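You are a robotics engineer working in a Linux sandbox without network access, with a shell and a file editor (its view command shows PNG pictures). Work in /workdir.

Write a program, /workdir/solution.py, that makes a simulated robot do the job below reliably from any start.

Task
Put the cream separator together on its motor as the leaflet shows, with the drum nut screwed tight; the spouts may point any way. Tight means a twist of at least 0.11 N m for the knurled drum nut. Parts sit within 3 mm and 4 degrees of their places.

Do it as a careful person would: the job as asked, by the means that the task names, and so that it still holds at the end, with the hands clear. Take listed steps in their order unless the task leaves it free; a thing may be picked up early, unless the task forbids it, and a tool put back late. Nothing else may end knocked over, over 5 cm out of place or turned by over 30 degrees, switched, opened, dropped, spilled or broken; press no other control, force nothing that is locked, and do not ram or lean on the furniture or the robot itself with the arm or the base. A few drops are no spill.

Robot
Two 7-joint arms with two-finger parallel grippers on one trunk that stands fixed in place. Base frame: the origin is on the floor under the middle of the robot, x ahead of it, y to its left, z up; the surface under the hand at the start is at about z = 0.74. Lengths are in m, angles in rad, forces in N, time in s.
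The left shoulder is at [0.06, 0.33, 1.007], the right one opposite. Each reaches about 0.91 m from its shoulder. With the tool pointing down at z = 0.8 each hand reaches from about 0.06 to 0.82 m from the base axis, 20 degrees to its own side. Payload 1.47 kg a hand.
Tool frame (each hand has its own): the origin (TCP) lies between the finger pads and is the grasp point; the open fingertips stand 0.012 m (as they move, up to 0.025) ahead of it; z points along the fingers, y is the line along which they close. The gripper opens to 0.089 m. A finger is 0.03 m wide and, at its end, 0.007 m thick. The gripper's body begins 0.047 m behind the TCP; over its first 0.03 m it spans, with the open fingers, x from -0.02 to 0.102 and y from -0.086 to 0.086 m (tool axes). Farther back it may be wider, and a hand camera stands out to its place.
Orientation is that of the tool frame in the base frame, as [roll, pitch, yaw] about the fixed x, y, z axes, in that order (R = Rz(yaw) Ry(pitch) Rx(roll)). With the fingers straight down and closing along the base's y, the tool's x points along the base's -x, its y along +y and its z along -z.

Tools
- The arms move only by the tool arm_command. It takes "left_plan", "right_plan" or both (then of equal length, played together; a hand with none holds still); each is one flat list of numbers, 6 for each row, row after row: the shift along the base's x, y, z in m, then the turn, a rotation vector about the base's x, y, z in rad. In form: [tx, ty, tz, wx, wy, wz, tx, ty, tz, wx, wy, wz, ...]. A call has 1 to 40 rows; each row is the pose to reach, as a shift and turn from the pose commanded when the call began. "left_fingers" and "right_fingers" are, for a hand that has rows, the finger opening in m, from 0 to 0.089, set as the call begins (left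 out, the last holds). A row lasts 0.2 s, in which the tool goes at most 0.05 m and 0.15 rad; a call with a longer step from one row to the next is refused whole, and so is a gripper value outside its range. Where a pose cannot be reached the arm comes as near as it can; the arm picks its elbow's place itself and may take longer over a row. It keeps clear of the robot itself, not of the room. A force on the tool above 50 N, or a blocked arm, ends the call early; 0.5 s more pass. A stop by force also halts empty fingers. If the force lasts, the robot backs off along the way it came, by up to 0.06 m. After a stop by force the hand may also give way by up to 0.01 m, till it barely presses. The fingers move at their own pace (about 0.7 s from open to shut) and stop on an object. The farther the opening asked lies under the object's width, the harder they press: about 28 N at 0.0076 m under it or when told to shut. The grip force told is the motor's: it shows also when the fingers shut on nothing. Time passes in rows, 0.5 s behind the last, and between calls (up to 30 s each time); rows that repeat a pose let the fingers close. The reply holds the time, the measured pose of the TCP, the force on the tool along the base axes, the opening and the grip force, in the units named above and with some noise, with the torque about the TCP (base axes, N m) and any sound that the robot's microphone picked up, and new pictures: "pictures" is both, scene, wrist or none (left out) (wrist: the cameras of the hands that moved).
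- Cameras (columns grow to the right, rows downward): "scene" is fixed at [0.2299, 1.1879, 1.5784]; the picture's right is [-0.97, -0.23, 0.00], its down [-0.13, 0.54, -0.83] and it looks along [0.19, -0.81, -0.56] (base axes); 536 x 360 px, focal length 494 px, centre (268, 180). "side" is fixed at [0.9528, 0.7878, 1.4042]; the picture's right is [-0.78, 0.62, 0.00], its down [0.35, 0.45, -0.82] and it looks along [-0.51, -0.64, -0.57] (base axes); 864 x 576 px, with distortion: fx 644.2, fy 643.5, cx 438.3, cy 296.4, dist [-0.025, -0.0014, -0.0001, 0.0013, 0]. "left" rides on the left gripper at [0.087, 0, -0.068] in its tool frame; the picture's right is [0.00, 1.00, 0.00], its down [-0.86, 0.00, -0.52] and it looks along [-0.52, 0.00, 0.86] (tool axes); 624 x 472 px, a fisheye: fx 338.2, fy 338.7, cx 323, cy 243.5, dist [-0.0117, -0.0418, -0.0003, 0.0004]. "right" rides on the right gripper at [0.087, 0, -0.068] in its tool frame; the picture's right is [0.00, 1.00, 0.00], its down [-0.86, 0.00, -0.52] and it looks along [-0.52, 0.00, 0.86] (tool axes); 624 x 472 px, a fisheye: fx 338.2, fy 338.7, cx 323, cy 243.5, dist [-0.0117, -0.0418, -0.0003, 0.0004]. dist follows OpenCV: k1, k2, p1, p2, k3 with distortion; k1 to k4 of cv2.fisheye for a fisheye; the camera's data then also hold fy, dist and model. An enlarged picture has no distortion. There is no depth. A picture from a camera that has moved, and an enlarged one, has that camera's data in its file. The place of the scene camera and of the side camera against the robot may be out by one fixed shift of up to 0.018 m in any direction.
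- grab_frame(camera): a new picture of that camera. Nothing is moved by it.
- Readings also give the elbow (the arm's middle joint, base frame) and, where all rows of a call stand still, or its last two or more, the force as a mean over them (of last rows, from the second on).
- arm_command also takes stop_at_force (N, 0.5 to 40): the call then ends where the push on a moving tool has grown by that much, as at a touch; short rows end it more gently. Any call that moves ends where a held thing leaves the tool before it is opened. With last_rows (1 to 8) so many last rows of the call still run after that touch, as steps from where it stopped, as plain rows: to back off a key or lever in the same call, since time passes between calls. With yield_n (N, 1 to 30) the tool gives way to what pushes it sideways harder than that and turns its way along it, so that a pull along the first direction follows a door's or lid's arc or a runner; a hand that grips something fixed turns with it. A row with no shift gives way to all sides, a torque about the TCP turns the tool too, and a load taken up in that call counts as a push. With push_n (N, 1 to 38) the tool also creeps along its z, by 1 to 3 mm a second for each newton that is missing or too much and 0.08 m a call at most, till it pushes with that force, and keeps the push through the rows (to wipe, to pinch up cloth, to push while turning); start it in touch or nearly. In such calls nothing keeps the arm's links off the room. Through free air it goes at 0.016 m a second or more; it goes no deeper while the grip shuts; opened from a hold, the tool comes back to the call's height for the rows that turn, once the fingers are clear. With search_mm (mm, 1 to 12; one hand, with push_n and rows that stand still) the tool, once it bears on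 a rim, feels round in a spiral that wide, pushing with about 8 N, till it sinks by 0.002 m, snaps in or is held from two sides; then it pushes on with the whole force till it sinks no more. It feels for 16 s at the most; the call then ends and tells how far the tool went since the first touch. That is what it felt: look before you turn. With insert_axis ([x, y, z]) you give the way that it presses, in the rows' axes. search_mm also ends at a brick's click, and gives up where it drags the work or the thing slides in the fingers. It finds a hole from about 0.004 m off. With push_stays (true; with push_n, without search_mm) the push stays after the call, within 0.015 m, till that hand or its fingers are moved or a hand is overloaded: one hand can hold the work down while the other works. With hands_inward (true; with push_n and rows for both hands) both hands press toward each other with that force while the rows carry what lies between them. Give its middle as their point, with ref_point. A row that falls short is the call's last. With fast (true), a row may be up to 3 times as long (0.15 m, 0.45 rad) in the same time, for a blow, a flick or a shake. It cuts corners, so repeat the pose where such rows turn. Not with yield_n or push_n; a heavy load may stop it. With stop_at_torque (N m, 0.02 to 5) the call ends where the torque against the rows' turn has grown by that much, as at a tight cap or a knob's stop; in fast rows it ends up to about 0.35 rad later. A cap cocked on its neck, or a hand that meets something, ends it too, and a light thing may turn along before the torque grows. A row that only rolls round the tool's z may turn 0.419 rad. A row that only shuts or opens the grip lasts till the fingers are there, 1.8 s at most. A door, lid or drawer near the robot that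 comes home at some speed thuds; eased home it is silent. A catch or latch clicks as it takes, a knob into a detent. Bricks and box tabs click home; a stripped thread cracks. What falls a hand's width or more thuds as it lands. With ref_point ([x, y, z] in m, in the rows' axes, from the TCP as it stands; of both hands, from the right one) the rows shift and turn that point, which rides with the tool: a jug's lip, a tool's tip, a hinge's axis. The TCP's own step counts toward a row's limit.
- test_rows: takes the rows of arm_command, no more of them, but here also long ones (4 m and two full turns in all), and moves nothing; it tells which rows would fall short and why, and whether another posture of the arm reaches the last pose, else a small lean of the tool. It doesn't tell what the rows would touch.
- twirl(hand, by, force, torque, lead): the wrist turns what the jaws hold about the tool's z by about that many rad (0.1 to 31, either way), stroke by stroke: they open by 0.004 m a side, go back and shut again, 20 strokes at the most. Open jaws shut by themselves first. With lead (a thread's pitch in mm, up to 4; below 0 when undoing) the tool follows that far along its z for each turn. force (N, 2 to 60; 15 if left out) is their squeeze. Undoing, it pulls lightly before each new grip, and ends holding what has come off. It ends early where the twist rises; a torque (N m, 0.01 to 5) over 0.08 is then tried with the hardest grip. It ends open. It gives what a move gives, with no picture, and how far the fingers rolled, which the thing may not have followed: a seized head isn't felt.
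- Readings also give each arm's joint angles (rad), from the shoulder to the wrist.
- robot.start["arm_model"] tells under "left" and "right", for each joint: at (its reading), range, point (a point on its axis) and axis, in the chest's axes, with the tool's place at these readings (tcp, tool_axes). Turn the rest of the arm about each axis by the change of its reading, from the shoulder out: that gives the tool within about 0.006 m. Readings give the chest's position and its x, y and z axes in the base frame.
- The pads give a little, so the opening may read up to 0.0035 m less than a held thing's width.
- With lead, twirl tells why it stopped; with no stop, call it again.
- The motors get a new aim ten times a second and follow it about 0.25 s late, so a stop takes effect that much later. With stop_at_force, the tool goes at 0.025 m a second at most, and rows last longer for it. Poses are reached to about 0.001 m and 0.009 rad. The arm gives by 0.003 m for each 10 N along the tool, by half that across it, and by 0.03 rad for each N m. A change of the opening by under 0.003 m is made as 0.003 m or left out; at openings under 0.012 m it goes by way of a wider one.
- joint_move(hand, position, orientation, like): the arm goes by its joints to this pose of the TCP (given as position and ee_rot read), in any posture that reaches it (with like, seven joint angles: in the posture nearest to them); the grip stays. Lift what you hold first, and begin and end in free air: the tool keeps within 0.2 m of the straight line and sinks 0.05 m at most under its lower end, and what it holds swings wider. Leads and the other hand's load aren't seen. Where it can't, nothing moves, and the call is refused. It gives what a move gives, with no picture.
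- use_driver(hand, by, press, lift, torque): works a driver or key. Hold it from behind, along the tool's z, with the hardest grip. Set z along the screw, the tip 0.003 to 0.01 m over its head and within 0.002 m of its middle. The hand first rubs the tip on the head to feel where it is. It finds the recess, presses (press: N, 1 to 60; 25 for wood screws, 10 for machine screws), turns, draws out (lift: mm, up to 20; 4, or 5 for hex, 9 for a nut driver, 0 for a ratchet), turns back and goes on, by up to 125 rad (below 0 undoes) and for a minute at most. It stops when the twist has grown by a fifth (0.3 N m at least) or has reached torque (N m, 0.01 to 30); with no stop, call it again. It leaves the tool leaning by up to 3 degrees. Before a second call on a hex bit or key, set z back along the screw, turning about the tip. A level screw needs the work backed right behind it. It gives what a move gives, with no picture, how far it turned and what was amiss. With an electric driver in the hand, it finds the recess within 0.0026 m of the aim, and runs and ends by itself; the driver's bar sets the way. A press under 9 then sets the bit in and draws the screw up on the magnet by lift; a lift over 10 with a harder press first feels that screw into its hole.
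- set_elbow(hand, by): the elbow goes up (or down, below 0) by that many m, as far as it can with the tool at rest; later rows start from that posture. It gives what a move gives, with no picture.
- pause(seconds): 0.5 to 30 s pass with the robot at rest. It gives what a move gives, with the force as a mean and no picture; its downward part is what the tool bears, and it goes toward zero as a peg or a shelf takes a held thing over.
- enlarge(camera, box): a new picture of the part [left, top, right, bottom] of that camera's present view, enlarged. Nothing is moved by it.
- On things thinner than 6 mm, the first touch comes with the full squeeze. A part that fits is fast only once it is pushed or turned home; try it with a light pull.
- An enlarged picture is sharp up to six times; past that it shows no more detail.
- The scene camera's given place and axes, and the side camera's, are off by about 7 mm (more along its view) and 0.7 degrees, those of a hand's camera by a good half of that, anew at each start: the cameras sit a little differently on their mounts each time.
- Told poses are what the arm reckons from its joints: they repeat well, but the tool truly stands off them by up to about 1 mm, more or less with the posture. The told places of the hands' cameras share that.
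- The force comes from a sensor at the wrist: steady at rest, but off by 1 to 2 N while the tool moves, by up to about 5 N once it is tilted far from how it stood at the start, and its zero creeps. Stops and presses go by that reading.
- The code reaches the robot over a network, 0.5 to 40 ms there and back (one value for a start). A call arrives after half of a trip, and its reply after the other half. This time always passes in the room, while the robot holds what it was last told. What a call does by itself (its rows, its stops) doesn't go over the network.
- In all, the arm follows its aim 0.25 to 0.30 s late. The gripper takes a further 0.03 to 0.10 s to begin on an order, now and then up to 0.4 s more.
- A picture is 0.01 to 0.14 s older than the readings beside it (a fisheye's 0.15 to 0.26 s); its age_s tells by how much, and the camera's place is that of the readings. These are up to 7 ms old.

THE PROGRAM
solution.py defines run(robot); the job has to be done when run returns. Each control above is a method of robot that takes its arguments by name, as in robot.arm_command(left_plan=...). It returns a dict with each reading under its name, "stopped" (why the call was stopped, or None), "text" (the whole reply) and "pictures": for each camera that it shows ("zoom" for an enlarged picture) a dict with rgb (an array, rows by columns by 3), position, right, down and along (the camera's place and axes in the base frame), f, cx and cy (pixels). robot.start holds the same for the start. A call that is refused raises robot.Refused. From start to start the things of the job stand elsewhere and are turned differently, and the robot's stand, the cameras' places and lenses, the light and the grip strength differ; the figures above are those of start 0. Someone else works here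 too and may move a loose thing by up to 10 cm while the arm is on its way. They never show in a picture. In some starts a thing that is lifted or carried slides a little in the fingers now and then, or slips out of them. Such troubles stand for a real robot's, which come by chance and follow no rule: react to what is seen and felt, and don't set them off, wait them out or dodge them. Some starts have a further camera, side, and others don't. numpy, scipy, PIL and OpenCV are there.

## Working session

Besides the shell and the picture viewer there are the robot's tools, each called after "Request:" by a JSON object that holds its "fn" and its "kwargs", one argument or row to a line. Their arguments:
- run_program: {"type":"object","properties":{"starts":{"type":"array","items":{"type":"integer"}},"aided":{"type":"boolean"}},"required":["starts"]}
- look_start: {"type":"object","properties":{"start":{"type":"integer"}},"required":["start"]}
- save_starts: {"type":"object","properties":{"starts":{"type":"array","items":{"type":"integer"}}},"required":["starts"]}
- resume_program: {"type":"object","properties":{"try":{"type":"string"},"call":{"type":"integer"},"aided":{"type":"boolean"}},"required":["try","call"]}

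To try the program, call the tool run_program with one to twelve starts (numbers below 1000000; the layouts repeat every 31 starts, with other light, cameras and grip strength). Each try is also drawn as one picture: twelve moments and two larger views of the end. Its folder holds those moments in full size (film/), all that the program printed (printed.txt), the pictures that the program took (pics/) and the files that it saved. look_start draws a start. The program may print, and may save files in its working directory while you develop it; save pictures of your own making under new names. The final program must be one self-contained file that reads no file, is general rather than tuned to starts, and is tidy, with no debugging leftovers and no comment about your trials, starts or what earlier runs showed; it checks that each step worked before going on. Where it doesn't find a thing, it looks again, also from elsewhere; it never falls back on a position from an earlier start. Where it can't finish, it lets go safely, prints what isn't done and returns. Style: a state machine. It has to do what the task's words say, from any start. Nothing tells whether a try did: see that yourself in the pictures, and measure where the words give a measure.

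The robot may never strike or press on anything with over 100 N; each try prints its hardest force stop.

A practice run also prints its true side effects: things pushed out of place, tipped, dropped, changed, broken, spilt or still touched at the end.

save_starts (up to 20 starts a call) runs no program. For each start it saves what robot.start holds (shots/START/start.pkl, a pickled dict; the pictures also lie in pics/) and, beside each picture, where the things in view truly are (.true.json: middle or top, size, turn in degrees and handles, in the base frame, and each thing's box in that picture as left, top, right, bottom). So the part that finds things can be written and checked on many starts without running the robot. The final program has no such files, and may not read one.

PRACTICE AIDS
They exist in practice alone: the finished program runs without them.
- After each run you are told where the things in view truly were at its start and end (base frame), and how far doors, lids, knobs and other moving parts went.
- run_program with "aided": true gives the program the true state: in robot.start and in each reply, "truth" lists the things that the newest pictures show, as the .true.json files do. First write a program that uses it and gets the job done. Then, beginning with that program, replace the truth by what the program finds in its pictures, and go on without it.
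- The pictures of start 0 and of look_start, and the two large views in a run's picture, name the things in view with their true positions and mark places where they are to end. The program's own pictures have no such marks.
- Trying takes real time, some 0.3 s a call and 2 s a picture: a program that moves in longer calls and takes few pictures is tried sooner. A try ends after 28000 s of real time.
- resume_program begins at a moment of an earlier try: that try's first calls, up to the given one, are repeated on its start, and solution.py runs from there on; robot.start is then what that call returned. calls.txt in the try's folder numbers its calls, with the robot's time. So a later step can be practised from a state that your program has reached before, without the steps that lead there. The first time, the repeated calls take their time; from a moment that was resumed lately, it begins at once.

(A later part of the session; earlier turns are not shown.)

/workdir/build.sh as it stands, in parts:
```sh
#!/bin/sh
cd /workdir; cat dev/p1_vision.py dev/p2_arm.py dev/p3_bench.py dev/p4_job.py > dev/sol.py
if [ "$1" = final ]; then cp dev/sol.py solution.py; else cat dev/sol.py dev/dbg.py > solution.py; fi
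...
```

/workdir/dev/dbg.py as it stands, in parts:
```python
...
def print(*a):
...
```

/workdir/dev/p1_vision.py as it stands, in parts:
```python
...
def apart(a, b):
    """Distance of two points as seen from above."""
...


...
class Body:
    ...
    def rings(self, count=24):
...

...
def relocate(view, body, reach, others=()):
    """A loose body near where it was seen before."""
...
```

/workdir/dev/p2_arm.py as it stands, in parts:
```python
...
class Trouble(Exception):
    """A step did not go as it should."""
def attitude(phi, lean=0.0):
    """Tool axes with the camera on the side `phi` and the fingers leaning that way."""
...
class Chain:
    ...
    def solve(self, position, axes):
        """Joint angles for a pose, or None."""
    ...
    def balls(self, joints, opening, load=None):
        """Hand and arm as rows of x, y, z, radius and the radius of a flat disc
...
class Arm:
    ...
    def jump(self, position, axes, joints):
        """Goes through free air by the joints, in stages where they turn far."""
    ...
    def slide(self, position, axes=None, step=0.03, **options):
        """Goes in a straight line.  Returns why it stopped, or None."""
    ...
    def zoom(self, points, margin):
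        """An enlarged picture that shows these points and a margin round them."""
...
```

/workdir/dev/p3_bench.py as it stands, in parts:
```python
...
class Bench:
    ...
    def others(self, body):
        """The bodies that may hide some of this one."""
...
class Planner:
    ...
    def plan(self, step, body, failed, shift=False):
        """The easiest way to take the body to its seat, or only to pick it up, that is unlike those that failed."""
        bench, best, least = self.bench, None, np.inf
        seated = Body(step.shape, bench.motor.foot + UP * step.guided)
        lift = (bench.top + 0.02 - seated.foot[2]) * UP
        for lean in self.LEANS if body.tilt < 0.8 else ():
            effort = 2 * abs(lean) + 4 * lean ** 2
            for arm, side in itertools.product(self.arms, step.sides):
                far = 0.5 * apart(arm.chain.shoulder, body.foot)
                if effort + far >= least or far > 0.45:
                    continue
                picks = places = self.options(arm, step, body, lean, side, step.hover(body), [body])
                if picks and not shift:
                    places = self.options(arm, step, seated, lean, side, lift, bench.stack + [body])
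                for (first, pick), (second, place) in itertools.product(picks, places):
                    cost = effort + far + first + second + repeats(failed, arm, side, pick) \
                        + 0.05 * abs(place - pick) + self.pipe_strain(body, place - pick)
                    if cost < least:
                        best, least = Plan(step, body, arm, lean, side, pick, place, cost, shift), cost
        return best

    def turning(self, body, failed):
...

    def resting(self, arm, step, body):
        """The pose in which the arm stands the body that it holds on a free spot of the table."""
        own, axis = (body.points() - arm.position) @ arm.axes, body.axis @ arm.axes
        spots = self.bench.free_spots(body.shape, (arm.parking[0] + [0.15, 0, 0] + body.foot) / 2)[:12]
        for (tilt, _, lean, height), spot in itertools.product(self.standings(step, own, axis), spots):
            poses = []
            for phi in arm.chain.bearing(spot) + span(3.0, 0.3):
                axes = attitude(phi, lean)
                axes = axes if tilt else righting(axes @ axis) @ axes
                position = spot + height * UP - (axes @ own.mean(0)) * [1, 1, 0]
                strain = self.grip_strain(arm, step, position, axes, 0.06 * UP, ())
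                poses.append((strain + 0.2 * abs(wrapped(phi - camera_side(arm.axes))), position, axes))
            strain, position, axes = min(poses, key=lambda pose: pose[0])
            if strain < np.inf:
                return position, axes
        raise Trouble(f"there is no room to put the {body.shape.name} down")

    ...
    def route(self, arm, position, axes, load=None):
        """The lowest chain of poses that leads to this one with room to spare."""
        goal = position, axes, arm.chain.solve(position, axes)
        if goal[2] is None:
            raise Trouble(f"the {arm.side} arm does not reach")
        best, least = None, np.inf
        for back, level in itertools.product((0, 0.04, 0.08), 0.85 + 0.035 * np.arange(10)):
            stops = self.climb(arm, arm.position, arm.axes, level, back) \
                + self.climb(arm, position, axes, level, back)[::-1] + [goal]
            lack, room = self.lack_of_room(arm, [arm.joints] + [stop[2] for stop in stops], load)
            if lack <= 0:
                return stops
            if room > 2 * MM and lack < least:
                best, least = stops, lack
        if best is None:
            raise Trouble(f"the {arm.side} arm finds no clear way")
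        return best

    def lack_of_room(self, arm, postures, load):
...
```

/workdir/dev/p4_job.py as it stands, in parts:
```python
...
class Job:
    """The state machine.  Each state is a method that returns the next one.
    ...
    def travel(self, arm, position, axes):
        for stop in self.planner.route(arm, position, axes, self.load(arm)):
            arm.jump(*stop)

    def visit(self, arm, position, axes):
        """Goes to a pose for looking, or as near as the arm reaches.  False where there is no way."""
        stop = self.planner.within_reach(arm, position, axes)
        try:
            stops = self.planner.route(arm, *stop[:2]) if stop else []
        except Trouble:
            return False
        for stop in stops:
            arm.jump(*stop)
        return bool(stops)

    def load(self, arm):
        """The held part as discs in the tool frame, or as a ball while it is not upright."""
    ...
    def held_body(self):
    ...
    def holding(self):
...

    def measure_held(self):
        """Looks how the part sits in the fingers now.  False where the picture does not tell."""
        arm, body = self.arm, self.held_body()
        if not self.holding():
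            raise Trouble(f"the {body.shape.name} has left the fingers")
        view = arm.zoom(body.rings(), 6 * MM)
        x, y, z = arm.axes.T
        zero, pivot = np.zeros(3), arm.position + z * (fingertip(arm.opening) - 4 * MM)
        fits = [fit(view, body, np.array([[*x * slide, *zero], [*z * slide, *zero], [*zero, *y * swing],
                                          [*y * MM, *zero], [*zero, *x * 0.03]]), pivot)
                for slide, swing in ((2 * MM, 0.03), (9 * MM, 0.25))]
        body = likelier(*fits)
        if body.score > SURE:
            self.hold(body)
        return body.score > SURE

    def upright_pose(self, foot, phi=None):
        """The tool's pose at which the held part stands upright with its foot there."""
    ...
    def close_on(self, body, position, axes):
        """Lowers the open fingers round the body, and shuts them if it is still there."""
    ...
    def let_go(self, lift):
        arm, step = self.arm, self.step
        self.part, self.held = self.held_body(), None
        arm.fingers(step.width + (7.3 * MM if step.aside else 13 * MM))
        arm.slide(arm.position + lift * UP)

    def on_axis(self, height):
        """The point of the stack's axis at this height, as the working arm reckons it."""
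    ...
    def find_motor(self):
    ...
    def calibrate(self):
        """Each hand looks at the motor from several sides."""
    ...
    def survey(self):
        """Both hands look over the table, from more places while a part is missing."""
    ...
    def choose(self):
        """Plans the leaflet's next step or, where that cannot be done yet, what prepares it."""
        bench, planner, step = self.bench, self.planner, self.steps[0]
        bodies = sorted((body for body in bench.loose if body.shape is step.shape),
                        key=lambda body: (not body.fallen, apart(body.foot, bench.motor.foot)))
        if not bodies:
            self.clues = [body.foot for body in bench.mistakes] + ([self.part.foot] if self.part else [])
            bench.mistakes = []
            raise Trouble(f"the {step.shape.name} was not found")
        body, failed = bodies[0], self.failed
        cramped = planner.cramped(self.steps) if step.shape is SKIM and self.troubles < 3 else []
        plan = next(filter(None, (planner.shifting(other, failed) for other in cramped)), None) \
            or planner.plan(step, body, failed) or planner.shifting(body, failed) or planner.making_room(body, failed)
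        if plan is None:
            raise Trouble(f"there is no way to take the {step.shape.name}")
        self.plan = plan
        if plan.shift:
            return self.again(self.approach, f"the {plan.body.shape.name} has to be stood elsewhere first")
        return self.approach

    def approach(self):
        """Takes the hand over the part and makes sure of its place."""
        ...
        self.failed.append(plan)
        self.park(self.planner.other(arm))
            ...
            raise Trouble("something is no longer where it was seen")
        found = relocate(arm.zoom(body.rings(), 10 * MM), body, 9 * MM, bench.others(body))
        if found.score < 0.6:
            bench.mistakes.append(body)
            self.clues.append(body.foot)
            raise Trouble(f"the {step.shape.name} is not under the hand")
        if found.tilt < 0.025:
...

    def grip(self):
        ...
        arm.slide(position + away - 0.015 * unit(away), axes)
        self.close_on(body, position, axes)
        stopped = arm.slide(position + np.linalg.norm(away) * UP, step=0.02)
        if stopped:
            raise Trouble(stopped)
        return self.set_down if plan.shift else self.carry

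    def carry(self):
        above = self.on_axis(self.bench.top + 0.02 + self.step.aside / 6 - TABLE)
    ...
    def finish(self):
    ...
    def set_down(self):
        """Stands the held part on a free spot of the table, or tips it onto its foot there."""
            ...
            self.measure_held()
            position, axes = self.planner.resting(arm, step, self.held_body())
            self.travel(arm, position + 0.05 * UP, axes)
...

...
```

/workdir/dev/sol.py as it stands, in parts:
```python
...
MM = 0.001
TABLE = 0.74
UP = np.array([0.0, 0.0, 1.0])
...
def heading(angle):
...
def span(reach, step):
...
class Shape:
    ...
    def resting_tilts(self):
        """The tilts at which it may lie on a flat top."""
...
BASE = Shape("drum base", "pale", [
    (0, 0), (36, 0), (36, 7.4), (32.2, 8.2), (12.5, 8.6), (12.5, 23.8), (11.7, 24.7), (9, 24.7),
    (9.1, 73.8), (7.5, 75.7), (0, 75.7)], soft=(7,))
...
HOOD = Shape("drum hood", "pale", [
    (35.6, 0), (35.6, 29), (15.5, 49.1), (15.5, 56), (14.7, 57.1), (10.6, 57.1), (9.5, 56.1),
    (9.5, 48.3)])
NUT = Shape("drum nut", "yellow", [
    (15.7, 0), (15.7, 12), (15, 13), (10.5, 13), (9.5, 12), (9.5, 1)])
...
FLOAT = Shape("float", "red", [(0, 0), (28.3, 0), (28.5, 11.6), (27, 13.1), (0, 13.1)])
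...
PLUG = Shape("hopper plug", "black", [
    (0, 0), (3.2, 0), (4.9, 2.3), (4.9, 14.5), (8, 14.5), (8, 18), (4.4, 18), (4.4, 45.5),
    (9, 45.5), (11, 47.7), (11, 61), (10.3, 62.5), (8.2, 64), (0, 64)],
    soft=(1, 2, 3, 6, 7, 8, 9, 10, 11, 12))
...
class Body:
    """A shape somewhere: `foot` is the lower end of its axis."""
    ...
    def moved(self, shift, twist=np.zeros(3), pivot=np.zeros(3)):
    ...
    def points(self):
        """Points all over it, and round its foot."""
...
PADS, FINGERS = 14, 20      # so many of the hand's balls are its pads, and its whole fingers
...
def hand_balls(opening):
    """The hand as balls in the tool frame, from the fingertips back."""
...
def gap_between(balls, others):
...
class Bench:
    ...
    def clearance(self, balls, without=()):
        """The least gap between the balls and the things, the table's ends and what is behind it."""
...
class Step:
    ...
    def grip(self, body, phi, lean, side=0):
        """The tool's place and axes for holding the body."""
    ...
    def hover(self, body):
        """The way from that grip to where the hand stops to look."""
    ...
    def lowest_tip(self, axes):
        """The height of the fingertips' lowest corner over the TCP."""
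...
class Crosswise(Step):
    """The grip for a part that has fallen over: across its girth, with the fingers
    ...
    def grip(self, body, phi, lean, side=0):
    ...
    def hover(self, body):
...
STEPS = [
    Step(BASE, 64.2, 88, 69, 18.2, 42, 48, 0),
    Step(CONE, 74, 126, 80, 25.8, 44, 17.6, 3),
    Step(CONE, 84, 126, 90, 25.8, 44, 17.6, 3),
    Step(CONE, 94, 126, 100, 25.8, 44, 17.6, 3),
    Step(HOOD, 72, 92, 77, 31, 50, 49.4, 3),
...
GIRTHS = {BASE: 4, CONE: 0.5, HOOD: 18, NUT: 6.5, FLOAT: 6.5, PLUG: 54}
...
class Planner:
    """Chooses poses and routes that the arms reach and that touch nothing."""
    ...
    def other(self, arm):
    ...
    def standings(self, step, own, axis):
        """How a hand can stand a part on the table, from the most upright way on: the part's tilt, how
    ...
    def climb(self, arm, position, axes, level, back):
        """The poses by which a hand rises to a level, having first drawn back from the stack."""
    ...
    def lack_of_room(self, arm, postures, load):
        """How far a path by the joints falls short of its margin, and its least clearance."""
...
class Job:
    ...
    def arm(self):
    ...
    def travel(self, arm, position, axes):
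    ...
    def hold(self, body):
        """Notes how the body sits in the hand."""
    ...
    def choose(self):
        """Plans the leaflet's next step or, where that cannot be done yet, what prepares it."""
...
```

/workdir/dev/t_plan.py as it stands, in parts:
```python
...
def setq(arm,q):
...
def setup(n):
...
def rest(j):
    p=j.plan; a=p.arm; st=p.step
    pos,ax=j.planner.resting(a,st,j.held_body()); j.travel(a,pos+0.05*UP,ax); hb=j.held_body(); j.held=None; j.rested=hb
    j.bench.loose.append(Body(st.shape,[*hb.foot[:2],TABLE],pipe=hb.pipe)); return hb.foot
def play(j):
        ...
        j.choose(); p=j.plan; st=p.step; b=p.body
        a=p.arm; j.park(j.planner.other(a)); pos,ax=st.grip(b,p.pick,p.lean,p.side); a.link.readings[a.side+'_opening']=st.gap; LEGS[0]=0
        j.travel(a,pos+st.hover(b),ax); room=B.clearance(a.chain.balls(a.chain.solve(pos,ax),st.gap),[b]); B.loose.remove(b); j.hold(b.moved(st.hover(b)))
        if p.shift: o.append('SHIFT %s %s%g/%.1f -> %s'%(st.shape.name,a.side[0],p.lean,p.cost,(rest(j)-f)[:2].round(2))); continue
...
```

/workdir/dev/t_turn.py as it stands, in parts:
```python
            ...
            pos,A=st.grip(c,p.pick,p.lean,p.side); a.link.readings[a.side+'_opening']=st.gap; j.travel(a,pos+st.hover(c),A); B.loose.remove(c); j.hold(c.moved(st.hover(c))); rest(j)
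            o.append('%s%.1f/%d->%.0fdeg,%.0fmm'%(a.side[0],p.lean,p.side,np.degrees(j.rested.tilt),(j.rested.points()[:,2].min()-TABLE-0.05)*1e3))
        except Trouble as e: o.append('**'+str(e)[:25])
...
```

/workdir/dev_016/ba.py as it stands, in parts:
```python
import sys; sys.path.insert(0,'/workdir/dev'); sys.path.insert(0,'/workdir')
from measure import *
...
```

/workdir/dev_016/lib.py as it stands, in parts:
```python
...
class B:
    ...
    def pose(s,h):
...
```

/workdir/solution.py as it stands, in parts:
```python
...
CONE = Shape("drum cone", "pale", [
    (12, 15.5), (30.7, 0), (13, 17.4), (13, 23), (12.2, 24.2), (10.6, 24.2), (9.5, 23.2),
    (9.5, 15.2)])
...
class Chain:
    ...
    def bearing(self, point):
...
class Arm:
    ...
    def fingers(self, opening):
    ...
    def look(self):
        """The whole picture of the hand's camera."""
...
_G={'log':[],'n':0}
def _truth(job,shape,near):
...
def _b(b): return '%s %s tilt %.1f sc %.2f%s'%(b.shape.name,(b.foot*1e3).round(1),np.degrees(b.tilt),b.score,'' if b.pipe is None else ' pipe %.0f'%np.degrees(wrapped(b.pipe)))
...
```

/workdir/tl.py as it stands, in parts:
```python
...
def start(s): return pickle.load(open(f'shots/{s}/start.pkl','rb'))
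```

```bash
cd /workdir && cat > dev/t_turn2.py <<'E'
"""why does a fallen part's plan fall short?"""
import sys; sys.path.insert(0,'/workdir/dev')
from t_plan import *
import sol; sol.print=lambda *a:None
np.set_printoptions(precision=2,suppress=True,linewidth=200)
j=setup(0); P=j.planner
for sh in GIRTHS:
  for tilt in sorted(sh.resting_tilts()):
    if tilt==0 or sh in(NUT,FLOAT) and tilt>2: continue
    ax=np.sin(tilt)*heading(0)+np.cos(tilt)*UP; c=Body(sh,[0,0,0],ax); c=c.moved((TABLE-c.points()[:,2].min())*UP)
    step=Crosswise(sh); o=[]
    for lean in span(1.2,0.2):
      best=[]
      for side in step.sides:
        position,axes=step.grip(c,0.0,lean,side)
        own=(c.points()-position)@axes
        if gap_between(np.c_[own,np.zeros((len(own),2))],hand_balls(step.gap)[FINGERS:])<2*MM: best.append('hit'); continue
        if position[2]+step.lowest_tip(axes)<TABLE+MM: best.append('tip'); continue
        b=hand_balls(step.gap)[PADS:]
        if (position[2]+b[:,:3]@axes[2]-b[:,3]).min()<TABLE+2.5*MM: best.append('tab'); continue
        s=next(P.standings(step,own,c.axis@axes),None)
        best.append('-' if s is None else '%.0f/%.0f/L%.1f'%(np.degrees(s[0]),s[1]*1e3,s[2]))
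      o.append('%.1f:'%lean+','.join(best))
    print(sh.name,tilt,'\n   '+'\n   '.join(o))
E
export OMP_NUM_THREADS=1; python3 dev/t_turn2.py
```

```text
drum base 1.96 
   -1.2:tab,tab,tab
   -1.0:tab,tab,tab
   -0.8:9/9/L1.0,0/9/L1.2,20/8/L0.8
   -0.6:11/10/L1.2,9/9/L1.2,23/8/L1.0
   -0.4:23/3/L1.2,20/3/L1.2,26/8/L1.1
   -0.2:32/5/L1.2,32/0/L1.2,34/6/L1.2
   0.0:43/0/L1.2,43/0/L1.2,43/8/L1.2
   0.2:54/0/L1.2,54/0/L1.2,54/4/L1.2
   0.4:66/0/L1.2,66/0/L1.2,66/1/L1.2
   0.6:77/0/L1.2,77/0/L1.2,77/0/L1.2
   0.8:89/0/L1.2,89/0/L1.2,89/0/L1.2
   1.0:-,-,-
   1.2:-,-,-
drum cone 2.22 
   -1.2:tab,tip,tab
   -1.0:tab,tip,tab
   -0.8:tab,tab,32/9/L0.9
   -0.6:26/7/L1.2,23/6/L1.2,34/9/L1.0
   -0.4:34/10/L1.2,34/1/L1.2,40/7/L1.1
   -0.2:46/5/L1.2,46/0/L1.2,49/6/L1.2
   0.0:57/1/L1.2,57/0/L1.2,57/10/L1.2
   0.2:69/0/L1.2,69/0/L1.2,69/7/L1.2
   0.4:80/0/L1.2,80/0/L1.2,80/5/L1.2
   0.6:92/0/L1.2,92/0/L1.2,92/5/L1.2
   0.8:-,-,-
   1.0:-,-,tip
   1.2:-,-,tip
drum cone 3.14 
   -1.2:tab,tip,tab
   -1.0:tab,tip,tab
   -0.8:tab,tab,66/4/L1.2
   -0.6:74/0/L1.2,74/0/L1.2,74/9/L1.2
   -0.4:86/0/L1.2,86/0/L1.2,86/8/L1.2
   -0.2:-,-,-
   0.0:-,-,-
   0.2:-,-,-
   0.4:-,-,-
   0.6:-,-,92/8/L-0.9
   0.8:83/8/L-0.9,86/8/L-0.8,80/8/L-0.9
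   1.0:72/10/L-0.9,74/9/L-0.8,tip
   1.2:63/5/L-0.8,66/4/L-0.8,tip
drum hood 1.57 
   -1.2:tab,tab,tab
   -1.0:tab,tab,tab
   -0.8:0/0/L0.8,0/0/L0.8,0/6/L0.8
   -0.6:0/1/L1.0,0/0/L1.0,0/8/L1.0
   -0.4:0/4/L1.2,0/0/L1.2,3/7/L1.1
   -0.2:9/5/L1.2,9/0/L1.2,11/6/L1.2
   0.0:20/0/L1.2,20/0/L1.2,20/8/L1.2
   0.2:32/0/L1.2,32/0/L1.2,32/3/L1.2
   0.4:43/0/L1.2,43/0/L1.2,43/0/L1.2
   0.6:54/0/L1.2,54/0/L1.2,54/0/L1.2
   0.8:66/0/L1.2,66/0/L1.2,66/0/L1.2
   1.0:77/0/L1.2,77/0/L1.2,77/0/L1.2
   1.2:89/0/L1.2,89/0/L1.2,89/1/L1.2
drum hood 2.21 
   -1.2:tab,tab,tab
   -1.0:tab,tab,tab
   -0.8:11/2/L1.2,11/0/L1.2,14/3/L1.2
   -0.6:23/0/L1.2,23/0/L1.2,23/5/L1.2
   -0.4:34/0/L1.2,34/0/L1.2,34/0/L1.2
   -0.2:46/0/L1.2,46/0/L1.2,46/0/L1.2
   0.0:57/0/L1.2,57/0/L1.2,57/0/L1.2
   0.2:69/0/L1.2,69/0/L1.2,69/0/L1.2
   0.4:80/0/L1.2,80/0/L1.2,80/0/L1.2
   0.6:92/0/L1.2,92/0/L1.2,92/0/L1.2
   0.8:-,-,-
   1.0:-,-,-
   1.2:-,-,-
drum hood 3.14 
   -1.2:tab,tab,tab
   -1.0:tab,tab,tab
   -0.8:63/0/L1.2,63/0/L1.2,63/0/L1.2
   -0.6:74/0/L1.2,74/0/L1.2,74/0/L1.2
   -0.4:86/0/L1.2,86/0/L1.2,86/2/L1.2
   -0.2:-,-,-
   0.0:-,-,-
   0.2:-,-,-
   0.4:-,-,-
   0.6:-,-,92/4/L-0.9
   0.8:80/9/L-0.9,86/4/L-0.8,77/8/L-1.0
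   1.0:69/8/L-0.9,72/8/L-0.9,66/6/L-1.0
   1.2:57/8/L-0.9,60/8/L-0.9,54/7/L-1.0
drum nut 1.57 
   -1.2:tip,tip,tab
   -1.0:tip,tip,tab
   -0.8:tip,tip,14/9/L0.5
   -0.6:9/9/L0.8,tip,20/10/L0.6
   -0.4:11/9/L1.0,tip,29/9/L0.7
   -0.2:14/9/L1.1,9/9/L1.2,34/9/L0.8
   0.0:23/7/L1.2,20/6/L1.2,40/10/L0.9
   0.2:34/5/L1.2,32/4/L1.2,49/9/L0.9
   0.4:46/4/L1.2,43/2/L1.2,tip
   0.6:54/9/L1.2,54/1/L1.2,tip
   0.8:tip,66/0/L1.2,tip
   1.0:tip,77/1/L1.2,tip
   1.2:tip,89/2/L1.2,tip
float 1.55 
   -1.2:tab,tab,tab
   -1.0:tab,tab,tab
   -0.8:3/9/L0.7,tab,11/8/L0.6
   -0.6:6/9/L0.8,0/5/L0.9,14/9/L0.7
   -0.4:6/10/L1.1,0/4/L1.2,20/8/L0.8
   -0.2:11/7/L1.2,9/6/L1.2,23/9/L1.0
   0.0:20/9/L1.2,20/0/L1.2,26/9/L1.1
   0.2:32/4/L1.2,32/0/L1.2,34/6/L1.1
   0.4:43/1/L1.2,43/0/L1.2,43/9/L1.2
   0.6:54/0/L1.2,54/0/L1.2,54/6/L1.2
   0.8:66/0/L1.2,66/0/L1.2,66/4/L1.2
   1.0:74/2/L1.2,74/0/L1.2,77/4/L1.2
   1.2:89/0/L1.2,89/0/L1.2,tab
hopper plug 1.32 
   -1.2:tip,tip,tab
   -1.0:tip,tip,tab
   -0.8:tab,tip,0/0/L0.5
   -0.6:0/0/L0.7,tip,0/0/L0.7
   -0.4:0/0/L0.9,0/0/L0.9,0/0/L0.9
   -0.2:0/0/L1.1,0/0/L1.1,0/0/L1.1
   0.0:6/0/L1.2,6/0/L1.2,6/0/L1.2
   0.2:17/0/L1.2,17/0/L1.2,17/0/L1.2
   0.4:29/0/L1.2,29/0/L1.2,29/0/L1.2
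   0.6:40/0/L1.2,40/0/L1.2,tip
   0.8:52/0/L1.2,52/0/L1.2,tip
   1.0:tip,63/0/L1.2,tip
   1.2:tip,74/0/L1.2,tip
hopper plug 1.48 
   -1.2:tip,tip,tab
   -1.0:tip,tip,tab
   -0.8:tip,tip,tab
   -0.6:tip,tip,0/0/L0.9
   -0.4:tip,tip,0/0/L1.1
   -0.2:3/0/L1.2,tip,3/0/L1.2
   0.0:14/0/L1.2,14/0/L1.2,14/0/L1.2
   0.2:26/0/L1.2,26/0/L1.2,tip
   0.4:tip,37/0/L1.2,tip
   0.6:tip,49/0/L1.2,tip
   0.8:tip,60/0/L1.2,tip
   1.0:tip,72/0/L1.2,tip
   1.2:tip,tab,tip
hopper plug 1.57 
   -1.2:tip,tip,tab
   -1.0:tip,tip,tab
   -0.8:tip,tip,tab
   -0.6:tip,tip,0/0/L1.0
   -0.4:tip,tip,0/0/L1.2
   -0.2:9/0/L1.2,tip,9/0/L1.2
   0.0:20/0/L1.2,20/0/L1.2,20/0/L1.2
   0.2:32/0/L1.2,32/0/L1.2,tip
   0.4:tip,43/0/L1.2,tip
   0.6:tip,54/0/L1.2,tip
   0.8:tip,66/0/L1.2,tip
   1.0:tip,77/1/L1.2,tip
   1.2:tip,tab,tip
hopper plug 3.14 
   -1.2:tip,tip,tab
   -1.0:tip,tip,tip
   -0.8:tip,tip,tip
   -0.6:tip,tip,-
   -0.4:tip,tip,-
   -0.2:tip,tip,-
   0.0:-,-,-
   0.2:tip,-,tip
   0.4:tip,-,tip
   0.6:tip,-,tip
   0.8:tip,tip,tip
   1.0:tip,tip,tip
   1.2:tip,tab,tip
```

```bash
cd /workdir && cat > dev/t_reach.py <<'E'
import sys; sys.path.insert(0,'/workdir/dev')
from t_plan import *
np.set_printoptions(precision=2,suppress=True,linewidth=200)
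j=setup(0); a=j.arms[0]; ch=a.chain
print(ch.limits.T, ch.points, ch.tcp)
for lean in (0.8,1.0,1.2):
  print('lean',lean)
  for d in (0.3,0.4,0.5,0.6,0.7,0.8):
    pos=np.r_[ch.shoulder[:2]+[d,0],0.79]; s=''
    t0=time.time()
    for phi in span(3.0,0.3):
        q=ch.solve(pos,attitude(phi,lean))
        if q is None: s+='.'; continue
        b=ch.balls(q,0.04); s+='#' if (b[PADS:,2]-b[PADS:,3]).min()>TABLE+0.0025 else 't'
    print('  ',d,s,'%.2fs'%(time.time()-t0))
E
export OMP_NUM_THREADS=1; python3 dev/t_reach.py
```

```text
[[-3.05 -2.02 -3.05 -0.05 -3.05 -1.66 -3.05]
 [ 3.05  2.06  3.05  3.16  3.05  3.11  3.05]] [[ 0.06  0.33  0.  ]
 [ 0.06  0.33  0.  ]
 [-0.01  0.42  0.27]
 [ 0.03  0.4   0.29]
 [ 0.3   0.19  0.35]
 [ 0.3   0.19  0.35]
 [ 0.36  0.14  0.26]] [0.36 0.14 0.11]
lean 0.8
   0.3 ..#####.......#####.. 0.02s
   0.4 ..########.########.. 0.02s
   0.5 .###################. 0.02s
   0.6 ....#############.... 0.03s
   0.7 ......#########...... 0.03s
   0.8 ........#####........ 0.04s
lean 1.0
   0.3 ..######.....######.. 0.11s
   0.4 ..#######...#######.. 0.12s
   0.5 ..#################.. 0.13s
   0.6 ....#############.... 0.19s
   0.7 ......#########...... 0.25s
   0.8 .......#######....... 0.31s
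lean 1.2
   0.3 ...#####.....#####... 0.14s
   0.4 ..#######...#######.. 0.13s
   0.5 ...###############... 0.16s
   0.6 .....###########..... 0.21s
   0.7 ......#########...... 0.26s
   0.8 .......#######....... 0.30s
```

```bash
cd /workdir && cat > dev/t_turn3.py <<'E'
import sys; sys.path.insert(0,'/workdir/dev')
from t_plan import *
import sol; sol.print=lambda *a:None
np.set_printoptions(precision=3,suppress=True,linewidth=200)
rng=np.random.default_rng(1)
r0=Planner.route
def route(s,arm,p,A,load=None):
    try: return r0(s,arm,p,A,load)
    except Trouble:
        q=arm.chain.solve(p,A); o=s.other(arm)
        print('   NOWAY load',load is not None,'start',s.bench.clearance(arm.chain.balls(arm.joints,arm.opening,load)),'goal',s.bench.clearance(arm.chain.balls(q,arm.opening,load)),'\n   q0',arm.joints,'\n   q1',q, 'lean0 %.1f lean1 %.1f'%(np.arccos(-arm.axes[2,2]),np.arccos(-A[2,2])),arm.position,p)
        for level in (0.92,1.02,1.13):
            stops=s.climb(arm,arm.position,arm.axes,level,0)+s.climb(arm,p,A,level,0)[::-1]+[(p,A,q)]
            qs=[arm.joints]+[x[2] for x in stops]
            print('     ',level,len(stops),[np.round(s.lack_of_room(arm,[x,y],load),3) for x,y in zip(qs,qs[1:])])
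        raise
Planner.route=route
for sh,tilt in ((HOOD,1.57),(NUT,1.57),(FLOAT,1.55),(PLUG,1.48),(BASE,1.96)):
    for rep in range(10):
        j=setup(int(rng.integers(31))); B=j.bench; k=[s.shape for s in STEPS].index(sh); f=B.motor.foot
        for s in STEPS[:k]: B.loose.remove([x for x in B.loose if x.shape is s.shape][0]); B.stack.append(Body(s.shape,f+s.home*UP))
        j.steps=STEPS[k:]; b=[x for x in B.loose if x.shape is sh][0]; B.loose.remove(b)
        ax=np.sin(tilt)*heading(rng.uniform(0,7))+np.cos(tilt)*UP; c=Body(sh,b.foot-ax*sh.height/2,ax); c=c.moved((TABLE-c.points()[:,2].min())*UP); B.loose.append(c)
        for a in j.arms: setq(a,a.chain.solve(*a.parking))
        try:
            j.choose(); p=j.plan; a=p.arm; st=p.step
            if p.body is not c: print('room'); continue
            pos,A=st.grip(c,p.pick,p.lean,p.side); a.link.readings[a.side+'_opening']=st.gap; j.travel(a,pos+st.hover(c),A); B.loose.remove(c); j.hold(c.moved(st.hover(c))); rest(j)
            print(sh.name,'%s%.1f/%d->%.0fdeg,%.0fmm'%(a.side[0],p.lean,p.side,np.degrees(j.rested.tilt),(j.rested.points()[:,2].min()-TABLE-0.05)*1e3))
        except Trouble as e: print(sh.name,'**',e,(c.middle-f)[:2],c.axis)
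E
export OMP_NUM_THREADS=1; timeout 550 python3 dev/t_turn3.py
```

```text
   NOWAY load True start 0.05059746494359857 goal 0.04995594643554674 
   q0 [ 0.431  1.018  0.     1.033 -0.052  0.592  0.096] 
   q1 [ 1.242  1.029  0.     1.223 -1.539  1.034  2.169] lean0 0.5 lean1 1.2 [0.79  0.001 0.847] [0.462 0.313 0.833]
      0.92 3 [array([-0.03,   inf]), array([ 0.054, -0.033]), array([-0.004,    inf])]
      1.02 3 [array([-0.03,   inf]), array([ 0.029, -0.063]), array([-0.004,    inf])]
      1.13 3 [array([-0.03,   inf]), array([-0.004,    inf]), array([-0.004,    inf])]
drum hood ** the right arm finds no clear way [ 0.17  -0.068] [0.932 0.362 0.001]
room
drum hood l1.0/0->0deg,-0mm
   NOWAY load True start 0.05059746453412134 goal 0.03284384277157143 
   q0 [ 1.122  0.715  0.     1.62  -1.29   1.005  2.174] 
   q1 [0.82  0.904 0.    1.161 0.481 1.422 0.856] lean0 1.0 lean1 0.6 [0.483 0.179 0.843] [0.391 0.184 0.818]
      0.92 3 [array([-0.009,    inf]), array([ 0.043, -0.022]), array([-0.012,    inf])]
      1.02 3 [array([-0.004,    inf]), array([-0.004,    inf]), array([-0.012,    inf])]
      1.13 3 [array([ 0.044, -0.023]), array([-0.003,    inf]), array([-0.012,    inf])]
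drum hood ** the right arm finds no clear way [-0.052  0.154] [-0.984  0.177  0.001]
drum hood l0.1/0->34deg,2mm
drum hood l0.8/0->0deg,6mm
drum hood l-0.3/0->3deg,9mm
drum hood l0.9/0->0deg,0mm
drum hood l-0.3/0->3deg,8mm
drum hood l-0.4/0->0deg,4mm
drum nut l0.0/0->23deg,7mm
drum nut l-0.3/1->6deg,3mm
drum nut l-0.3/1->6deg,3mm
drum nut l0.0/0->23deg,7mm
drum nut l-0.3/1->6deg,3mm
drum nut l-0.3/1->6deg,3mm
drum nut l-0.3/1->6deg,3mm
drum nut l-0.3/1->6deg,3mm
drum nut l-0.3/1->6deg,3mm
drum nut l-0.3/1->6deg,3mm
float l-0.1/0->17deg,4mm
float r1.0/0->0deg,9mm
float r-0.4/1->0deg,4mm
float r-0.1/0->17deg,5mm
float l-0.2/0->11deg,7mm
float r1.1/0->0deg,8mm
float r0.9/0->0deg,10mm
float r-0.4/1->0deg,4mm
float l1.0/0->0deg,9mm
float l0.0/0->20deg,9mm
hopper plug l-0.3/0->0deg,0mm
hopper plug l0.0/1->29deg,7mm
hopper plug l0.2/0->26deg,-0mm
hopper plug r-0.3/0->0deg,-0mm
hopper plug ** there is no way to take the hopper plug [ 0.118 -0.055] [0.227 0.97  0.091]
hopper plug l0.1/0->20deg,0mm
hopper plug r0.0/0->14deg,-0mm
hopper plug r0.2/0->26deg,-0mm
hopper plug l-0.1/0->9deg,0mm
   NOWAY load True start 0.043179748061404954 goal 0.04816067587147624 
   q0 [ 0.693 -0.055  0.     2.526 -0.468  0.517 -1.895] 
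   q1 [-0.58   0.862  0.     1.844 -2.221 -1.429  0.372] lean0 0.3 lean1 1.2 [0.405 0.077 0.853] [0.434 0.333 0.851]
      0.92 3 [array([-0.02,   inf]), array([ 0.055, -0.034]), array([-0.027,    inf])]
      1.02 3 [array([-0.009,    inf]), array([-0.026,    inf]), array([ 0.044, -0.023])]
      1.13 3 [array([0.009, 0.012]), array([-0.063,    inf]), array([ 0.075, -0.054])]
hopper plug ** the left arm finds no clear way [-0.153  0.006] [-0.983 -0.16   0.091]
drum base l-0.7/0->9deg,10mm
drum base l-0.7/0->9deg,10mm
drum base l-0.6/0->11deg,10mm
drum base l1.2/0->6deg,9mm
drum base l1.1/0->9deg,8mm
drum base l-0.7/0->9deg,10mm
drum base r0.0/0->43deg,0mm
drum base r1.1/0->9deg,8mm
drum base l1.1/0->9deg,8mm
drum base l-0.6/0->11deg,10mm
```

```bash
cd /workdir && python3 - <<'E'
import re
def sub(f,a,b):
    s=open(f).read(); assert s.count(a)==1,(f,a,s.count(a)); open(f,'w').write(s.replace(a,b))
f='dev/p3_bench.py'
sub(f,'''    def resting(self, arm, step, body):
        """The pose in which the arm stands the body that it holds on a free spot of the table."""''','''    def resting(self, arm, step, body, load):
        """The pose in which the arm stands the body that it holds on a free spot of the table."""''')
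sub(f,'''            strain, position, axes = min(poses, key=lambda pose: pose[0])
            if strain < np.inf:
                return position, axes
''','''            for strain, position, axes in sorted(poses, key=lambda pose: pose[0])[:3]:
                if strain < np.inf and self.route(arm, position + 0.05 * UP, axes, load):
                    return position, axes
''')
sub(f,'''        """The lowest chain of poses that leads to this one with room to spare."""
        goal = position, axes, arm.chain.solve(position, axes)
        if goal[2] is None:
            raise Trouble(f"the {arm.side} arm does not reach")
        best, least = None, np.inf
''','''        """The lowest chain of poses that leads to this one with room to spare, or None."""
        goal = position, axes, arm.chain.solve(position, axes)
        if goal[2] is None:
            return None
        best, least = None, np.inf
''')
sub(f,'''        if best is None:
            raise Trouble(f"the {arm.side} arm finds no clear way")
        return best
''','''        return best
''')
f='dev/p4_job.py'
sub(f,'''        for stop in self.planner.route(arm, position, axes, self.load(arm)):
            arm.jump(*stop)
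''','''        """Goes to a pose by a clear way, and watches that a held part comes along."""
        load = self.load(arm)
        stops = self.planner.route(arm, position, axes, load)
        if not stops:
            raise Trouble(f"the {arm.side} arm finds no clear way")
        for stop in stops:
            arm.jump(*stop)
            if load is not None:
                self.expect_held()
''')
sub(f,'''        try:
            stops = self.planner.route(arm, *stop[:2]) if stop else []
        except Trouble:
            return False
        for stop in stops:
            arm.jump(*stop)
        return bool(stops)
''','''        stops = stop and self.planner.route(arm, *stop[:2])
        for stop in stops or ():
            arm.jump(*stop)
        return bool(stops)
''')
sub(f,'''    def measure_held(self):
        """Looks how the part sits in the fingers now.  False where the picture does not tell."""
        arm, body = self.arm, self.held_body()
        if not self.holding():
            raise Trouble(f"the {body.shape.name} has left the fingers")
''','''    def expect_held(self):
        if not self.holding():
            raise Trouble(f"the {self.step.shape.name} has left the fingers")
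        self.part = self.held_body()

    def measure_held(self):
        """Looks how the part sits in the fingers now.  False where the picture does not tell."""
        self.expect_held()
        arm, body = self.arm, self.held_body()
''')
sub(f,'''        found = relocate(arm.zoom(body.rings(), 10 * MM), body, 9 * MM, bench.others(body))
        if found.score < 0.6:
            bench.mistakes.append(body)
            self.clues.append(body.foot)
            raise''','''        bench.doubted.append(body)
        found = relocate(arm.zoom(body.rings(), 10 * MM), body, 9 * MM, bench.others(body))
        if found.score < 0.6:
            raise''')
sub(f,'''        self.close_on(body, position, axes)
        stopped = arm.slide(position + np.linalg.norm(away) * UP, step=0.02)
        if stopped:
            raise Trouble(stopped)
''','''        self.close_on(body, position, axes)
        self.bench.doubted.pop()
        stopped = arm.slide(position + np.linalg.norm(away) * UP, step=0.02)
        if stopped:
            raise Trouble(stopped)
        self.expect_held()
''')
sub(f,'''self.planner.resting(arm, step, self.held_body())''','''self.planner.resting(arm, step, self.held_body(), self.load(arm))''')
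sub(f,'''            self.part, self.held = self.held_body(), None
            self.delivered = not self.plan.shift and apart(self.part.foot, self.arm.motor) < 0.06
            self.clues.append(self.part.foot)
''','''            last, self.part, self.held = self.part.foot, self.held_body(), None
            self.delivered = not self.plan.shift and apart(self.part.foot, self.arm.motor) < 0.06
            self.clues += list(np.linspace(self.part.foot, last, round(apart(self.part.foot, last) / 0.14) + 1))
''')
s=open(f).read(); print([l for l in s.split('\n') if 'mistakes' in l or 'clues' in l])
E
grep -n "mistakes" dev/p3_bench.py
```

```text
['        self.clues = []             # places near which it may have fallen', '            if self.clues and found.count(shapes[0]) < shapes.count(shapes[0]):', '        bench, place, views = self.bench, self.clues.pop(), []', '            return self.seek if self.clues else self.survey', '            self.clues = [body.foot for body in bench.mistakes] + ([self.part.foot] if self.part else [])', '            bench.mistakes = []', '        self.troubles, self.shifts, self.failed, self.clues, self.bench.mistakes = 0, 0, [], [], []', '            self.clues.append(self.part.foot)', '            self.clues += list(np.linspace(self.part.foot, last, round(apart(self.part.foot, last) / 0.14) + 1))', '        self.clues.append(self.part.foot)']
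50:        self.motor, self.stack, self.loose, self.mistakes = motor, [motor], [], []
119:                or any(m.shape is body.shape and apart(body.foot, m.foot) < 0.012 for m in self.mistakes):
```

```bash
cd /workdir && python3 - <<'E'
def sub(f,a,b):
    s=open(f).read(); assert s.count(a)==1,(f,a,s.count(a)); open(f,'w').write(s.replace(a,b))
f='dev/p3_bench.py'
s=open(f).read().replace('self.mistakes','self.doubted'); open(f,'w').write(s)
f='dev/p4_job.py'
s=open(f).read().replace('bench.mistakes','bench.doubted'); open(f,'w').write(s)
sub(f,'''        bench.doubted.append(body)
''','''        bench.doubted.append(body)
        self.clues.append(body.foot)
''')
sub(f,'''        bench, place, views = self.bench, self.clues.pop(), []
''','''        bench, place, views = self.bench, self.clues[-1], []
        self.clues = [clue for clue in self.clues if apart(clue, place) > 0.05]
''')
sub('dev/t_plan.py',"j.planner.resting(a,st,j.held_body())","j.planner.resting(a,st,j.held_body(),j.load(a))")
sub('dev/t_plan.py',"B.loose.remove(b); j.hold(b.moved(st.hover(b)))","B.loose.remove(b); j.hold(b.moved(st.hover(b))); a.link.readings[a.side+'_opening']=st.width")
for t in ('dev/t_turn.py','dev/t_turn3.py'): sub(t,"j.hold(c.moved(st.hover(c)));","j.hold(c.moved(st.hover(c))); a.link.readings[a.side+'_opening']=st.width;")
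E
cat > dev/e8.py <<'E'


# ---- experiment: let parts fall on purpose and see how the recovery copes
def _fall(job,rng,mode):
    arm=job.arm; b=job.held_body()
    if mode=='tilt':
        for k in range(30):
            lean=rng.uniform(0.9,1.25); phi=arm.chain.bearing(b.foot)+rng.uniform(-2,2)
            A=attitude(phi,lean+0.0); pos=np.r_[arm.position[:2],TABLE+rng.uniform(0.08,0.13)]
            if abs(lean-job.plan.lean)>0.8 and job.planner.route(arm,pos,A,job.load(arm)): job.travel(arm,pos,A); break
    else:
        a=rng.uniform(0,7); r=rng.uniform(0.03,0.065) if mode=='motor' else rng.uniform(0.07,0.16)
        pose=job.upright_pose(job.on_axis(job.bench.top+0.025-TABLE)+r*heading(a),job.plan.place)
        if job.planner.route(arm,*pose,job.load(arm)): job.travel(arm,*pose)
    b=job.held_body(); arm.fingers(job.step.gap+0.012); arm.slide(arm.position+0.04*UP); arm.fingers(0); arm.look()
    print('DROPPED',mode,_b(b),'->',_truth(job,b.shape,b.foot))
def run(robot):
    job=_G['job']=Job(robot); rng=np.random.default_rng(int(abs(robot.start['left_position'][0]*1e4+robot.start['pictures']['left']['f']*1e3)))
    carry0=Job.carry; todo={}
    kind='A' if rng.uniform()<0.55 else 'B'; print('kind',kind)
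    class Done(Exception): pass
    def carry(self):
        sh=self.step.shape
        if sh in todo: _fall(self,rng,todo.pop(sh))
        elif kind=='A': raise Done
        return carry0(self)
    Job.carry=carry
    try:
        if kind=='B':
            todo.update({sh:('motor' if rng.uniform()<0.6 else 'near') for sh in (CONE,HOOD,NUT,FLOAT,PLUG) if rng.uniform()<0.6 or sh is NUT})
            job.run()
        else:
            job.find_motor(); job.calibrate(); job.survey()
            for sh in [list(GIRTHS)[k] for k in rng.permutation(6)[:4]]:
                todo[sh]='tilt'; job.steps.sort(key=lambda s:s.shape is not sh); job.troubles=3; job.failed=[]; job.clues=[]; job.bench.doubted=[]; job.part=None
                state=job.choose
                while state:
                    try: state=state()
                    except Trouble as t:
                        print(state.__name__,t); job.troubles+=1; state=job.recover if job.troubles<=12 else None
                    except Done:
                        print('RECOVERED',sh.name,'troubles',job.troubles-3); job.troubles=0
                        try: job.set_down()
                        except Trouble as t: print('T',t)
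                        break
                else: print('FAILED',sh.name)
            job.finish()
    finally:
        print('END t %.0f cpu %.0f'%(job.link.readings['time'],_time.process_time())); pickle.dump(_G['log'],open('log.pkl','wb')); open('full.txt','w').write('\n'.join(_LOG)+'\n')
E
./build.sh && cat dev/e8.py >> solution.py && python3 -c "import solution" && export OMP_NUM_THREADS=1 && python3 dev/t_plan.py 0 9 22 && python3 - <<'E'
import pickle,numpy as np
for n in range(32):
    s=pickle.load(open(f'/workdir/shots/{n}/start.pkl','rb'))
    rng=np.random.default_rng(int(abs(s['left_position'][0]*1e4+s['pictures']['left']['f']*1e3))); print(n,'A' if rng.uniform()<0.55 else 'B',end='; ')
E
```

```text
0 [0.585 0.025] base:r0.3/1.3 cone:r0/0.5 cone:l0/0.2 cone:l0/0.2 hood:l0/0.3 nut:l0/0.6 Ul B26 spou:l0/0.3 spou:r0/0.2 cham:r0/0.2 floa:r0.3/1.3 hopp:r0/0.3 plug:r0.15/0.7 Ul 3s
9 [0.485 0.025] base:l0/0.2 cone:l0/0.3 cone:l-0.15/0.5 cone:l0/0.2 hood:l0/0.2 nut:l0/0.3 Ul B24 SHIFT hopper plug r0.15/1.8 -> [-0.15  0.16] spou:l0/0.3 spou:r0/0.2 cham:r-0.15/0.6 floa:l0/0.4 hopp:r0/0.2 plug:l0/0.2 Ul 3s
22 [0.485 0.025] base:r0/0.5 cone:r0/0.9(17) cone:l0/0.3 cone:r0.15/0.7 hood:l0/0.2 nut:l0/0.2 Ul B24 spou:l0/0.2 spou:r0/0.3 cham:r-0.15/0.6 SHIFT hopper plug r0/0.2 -> [-0.11 -0.24] floa:l-0.3/3.4(5) hopp:r0/0.2 plug:r0/0.2 Ul 8s
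0 A; 1 A; 2 B; 3 B; 4 A; 5 B; 6 A; 7 B; 8 A; 9 B; 10 A; 11 B; 12 B; 13 A; 14 A; 15 A; 16 A; 17 A; 18 B; 19 A; 20 B; 21 A; 22 B; 23 B; 24 A; 25 B; 26 B; 27 B; 28 A; 29 A; 30 A; 31 A; 
```

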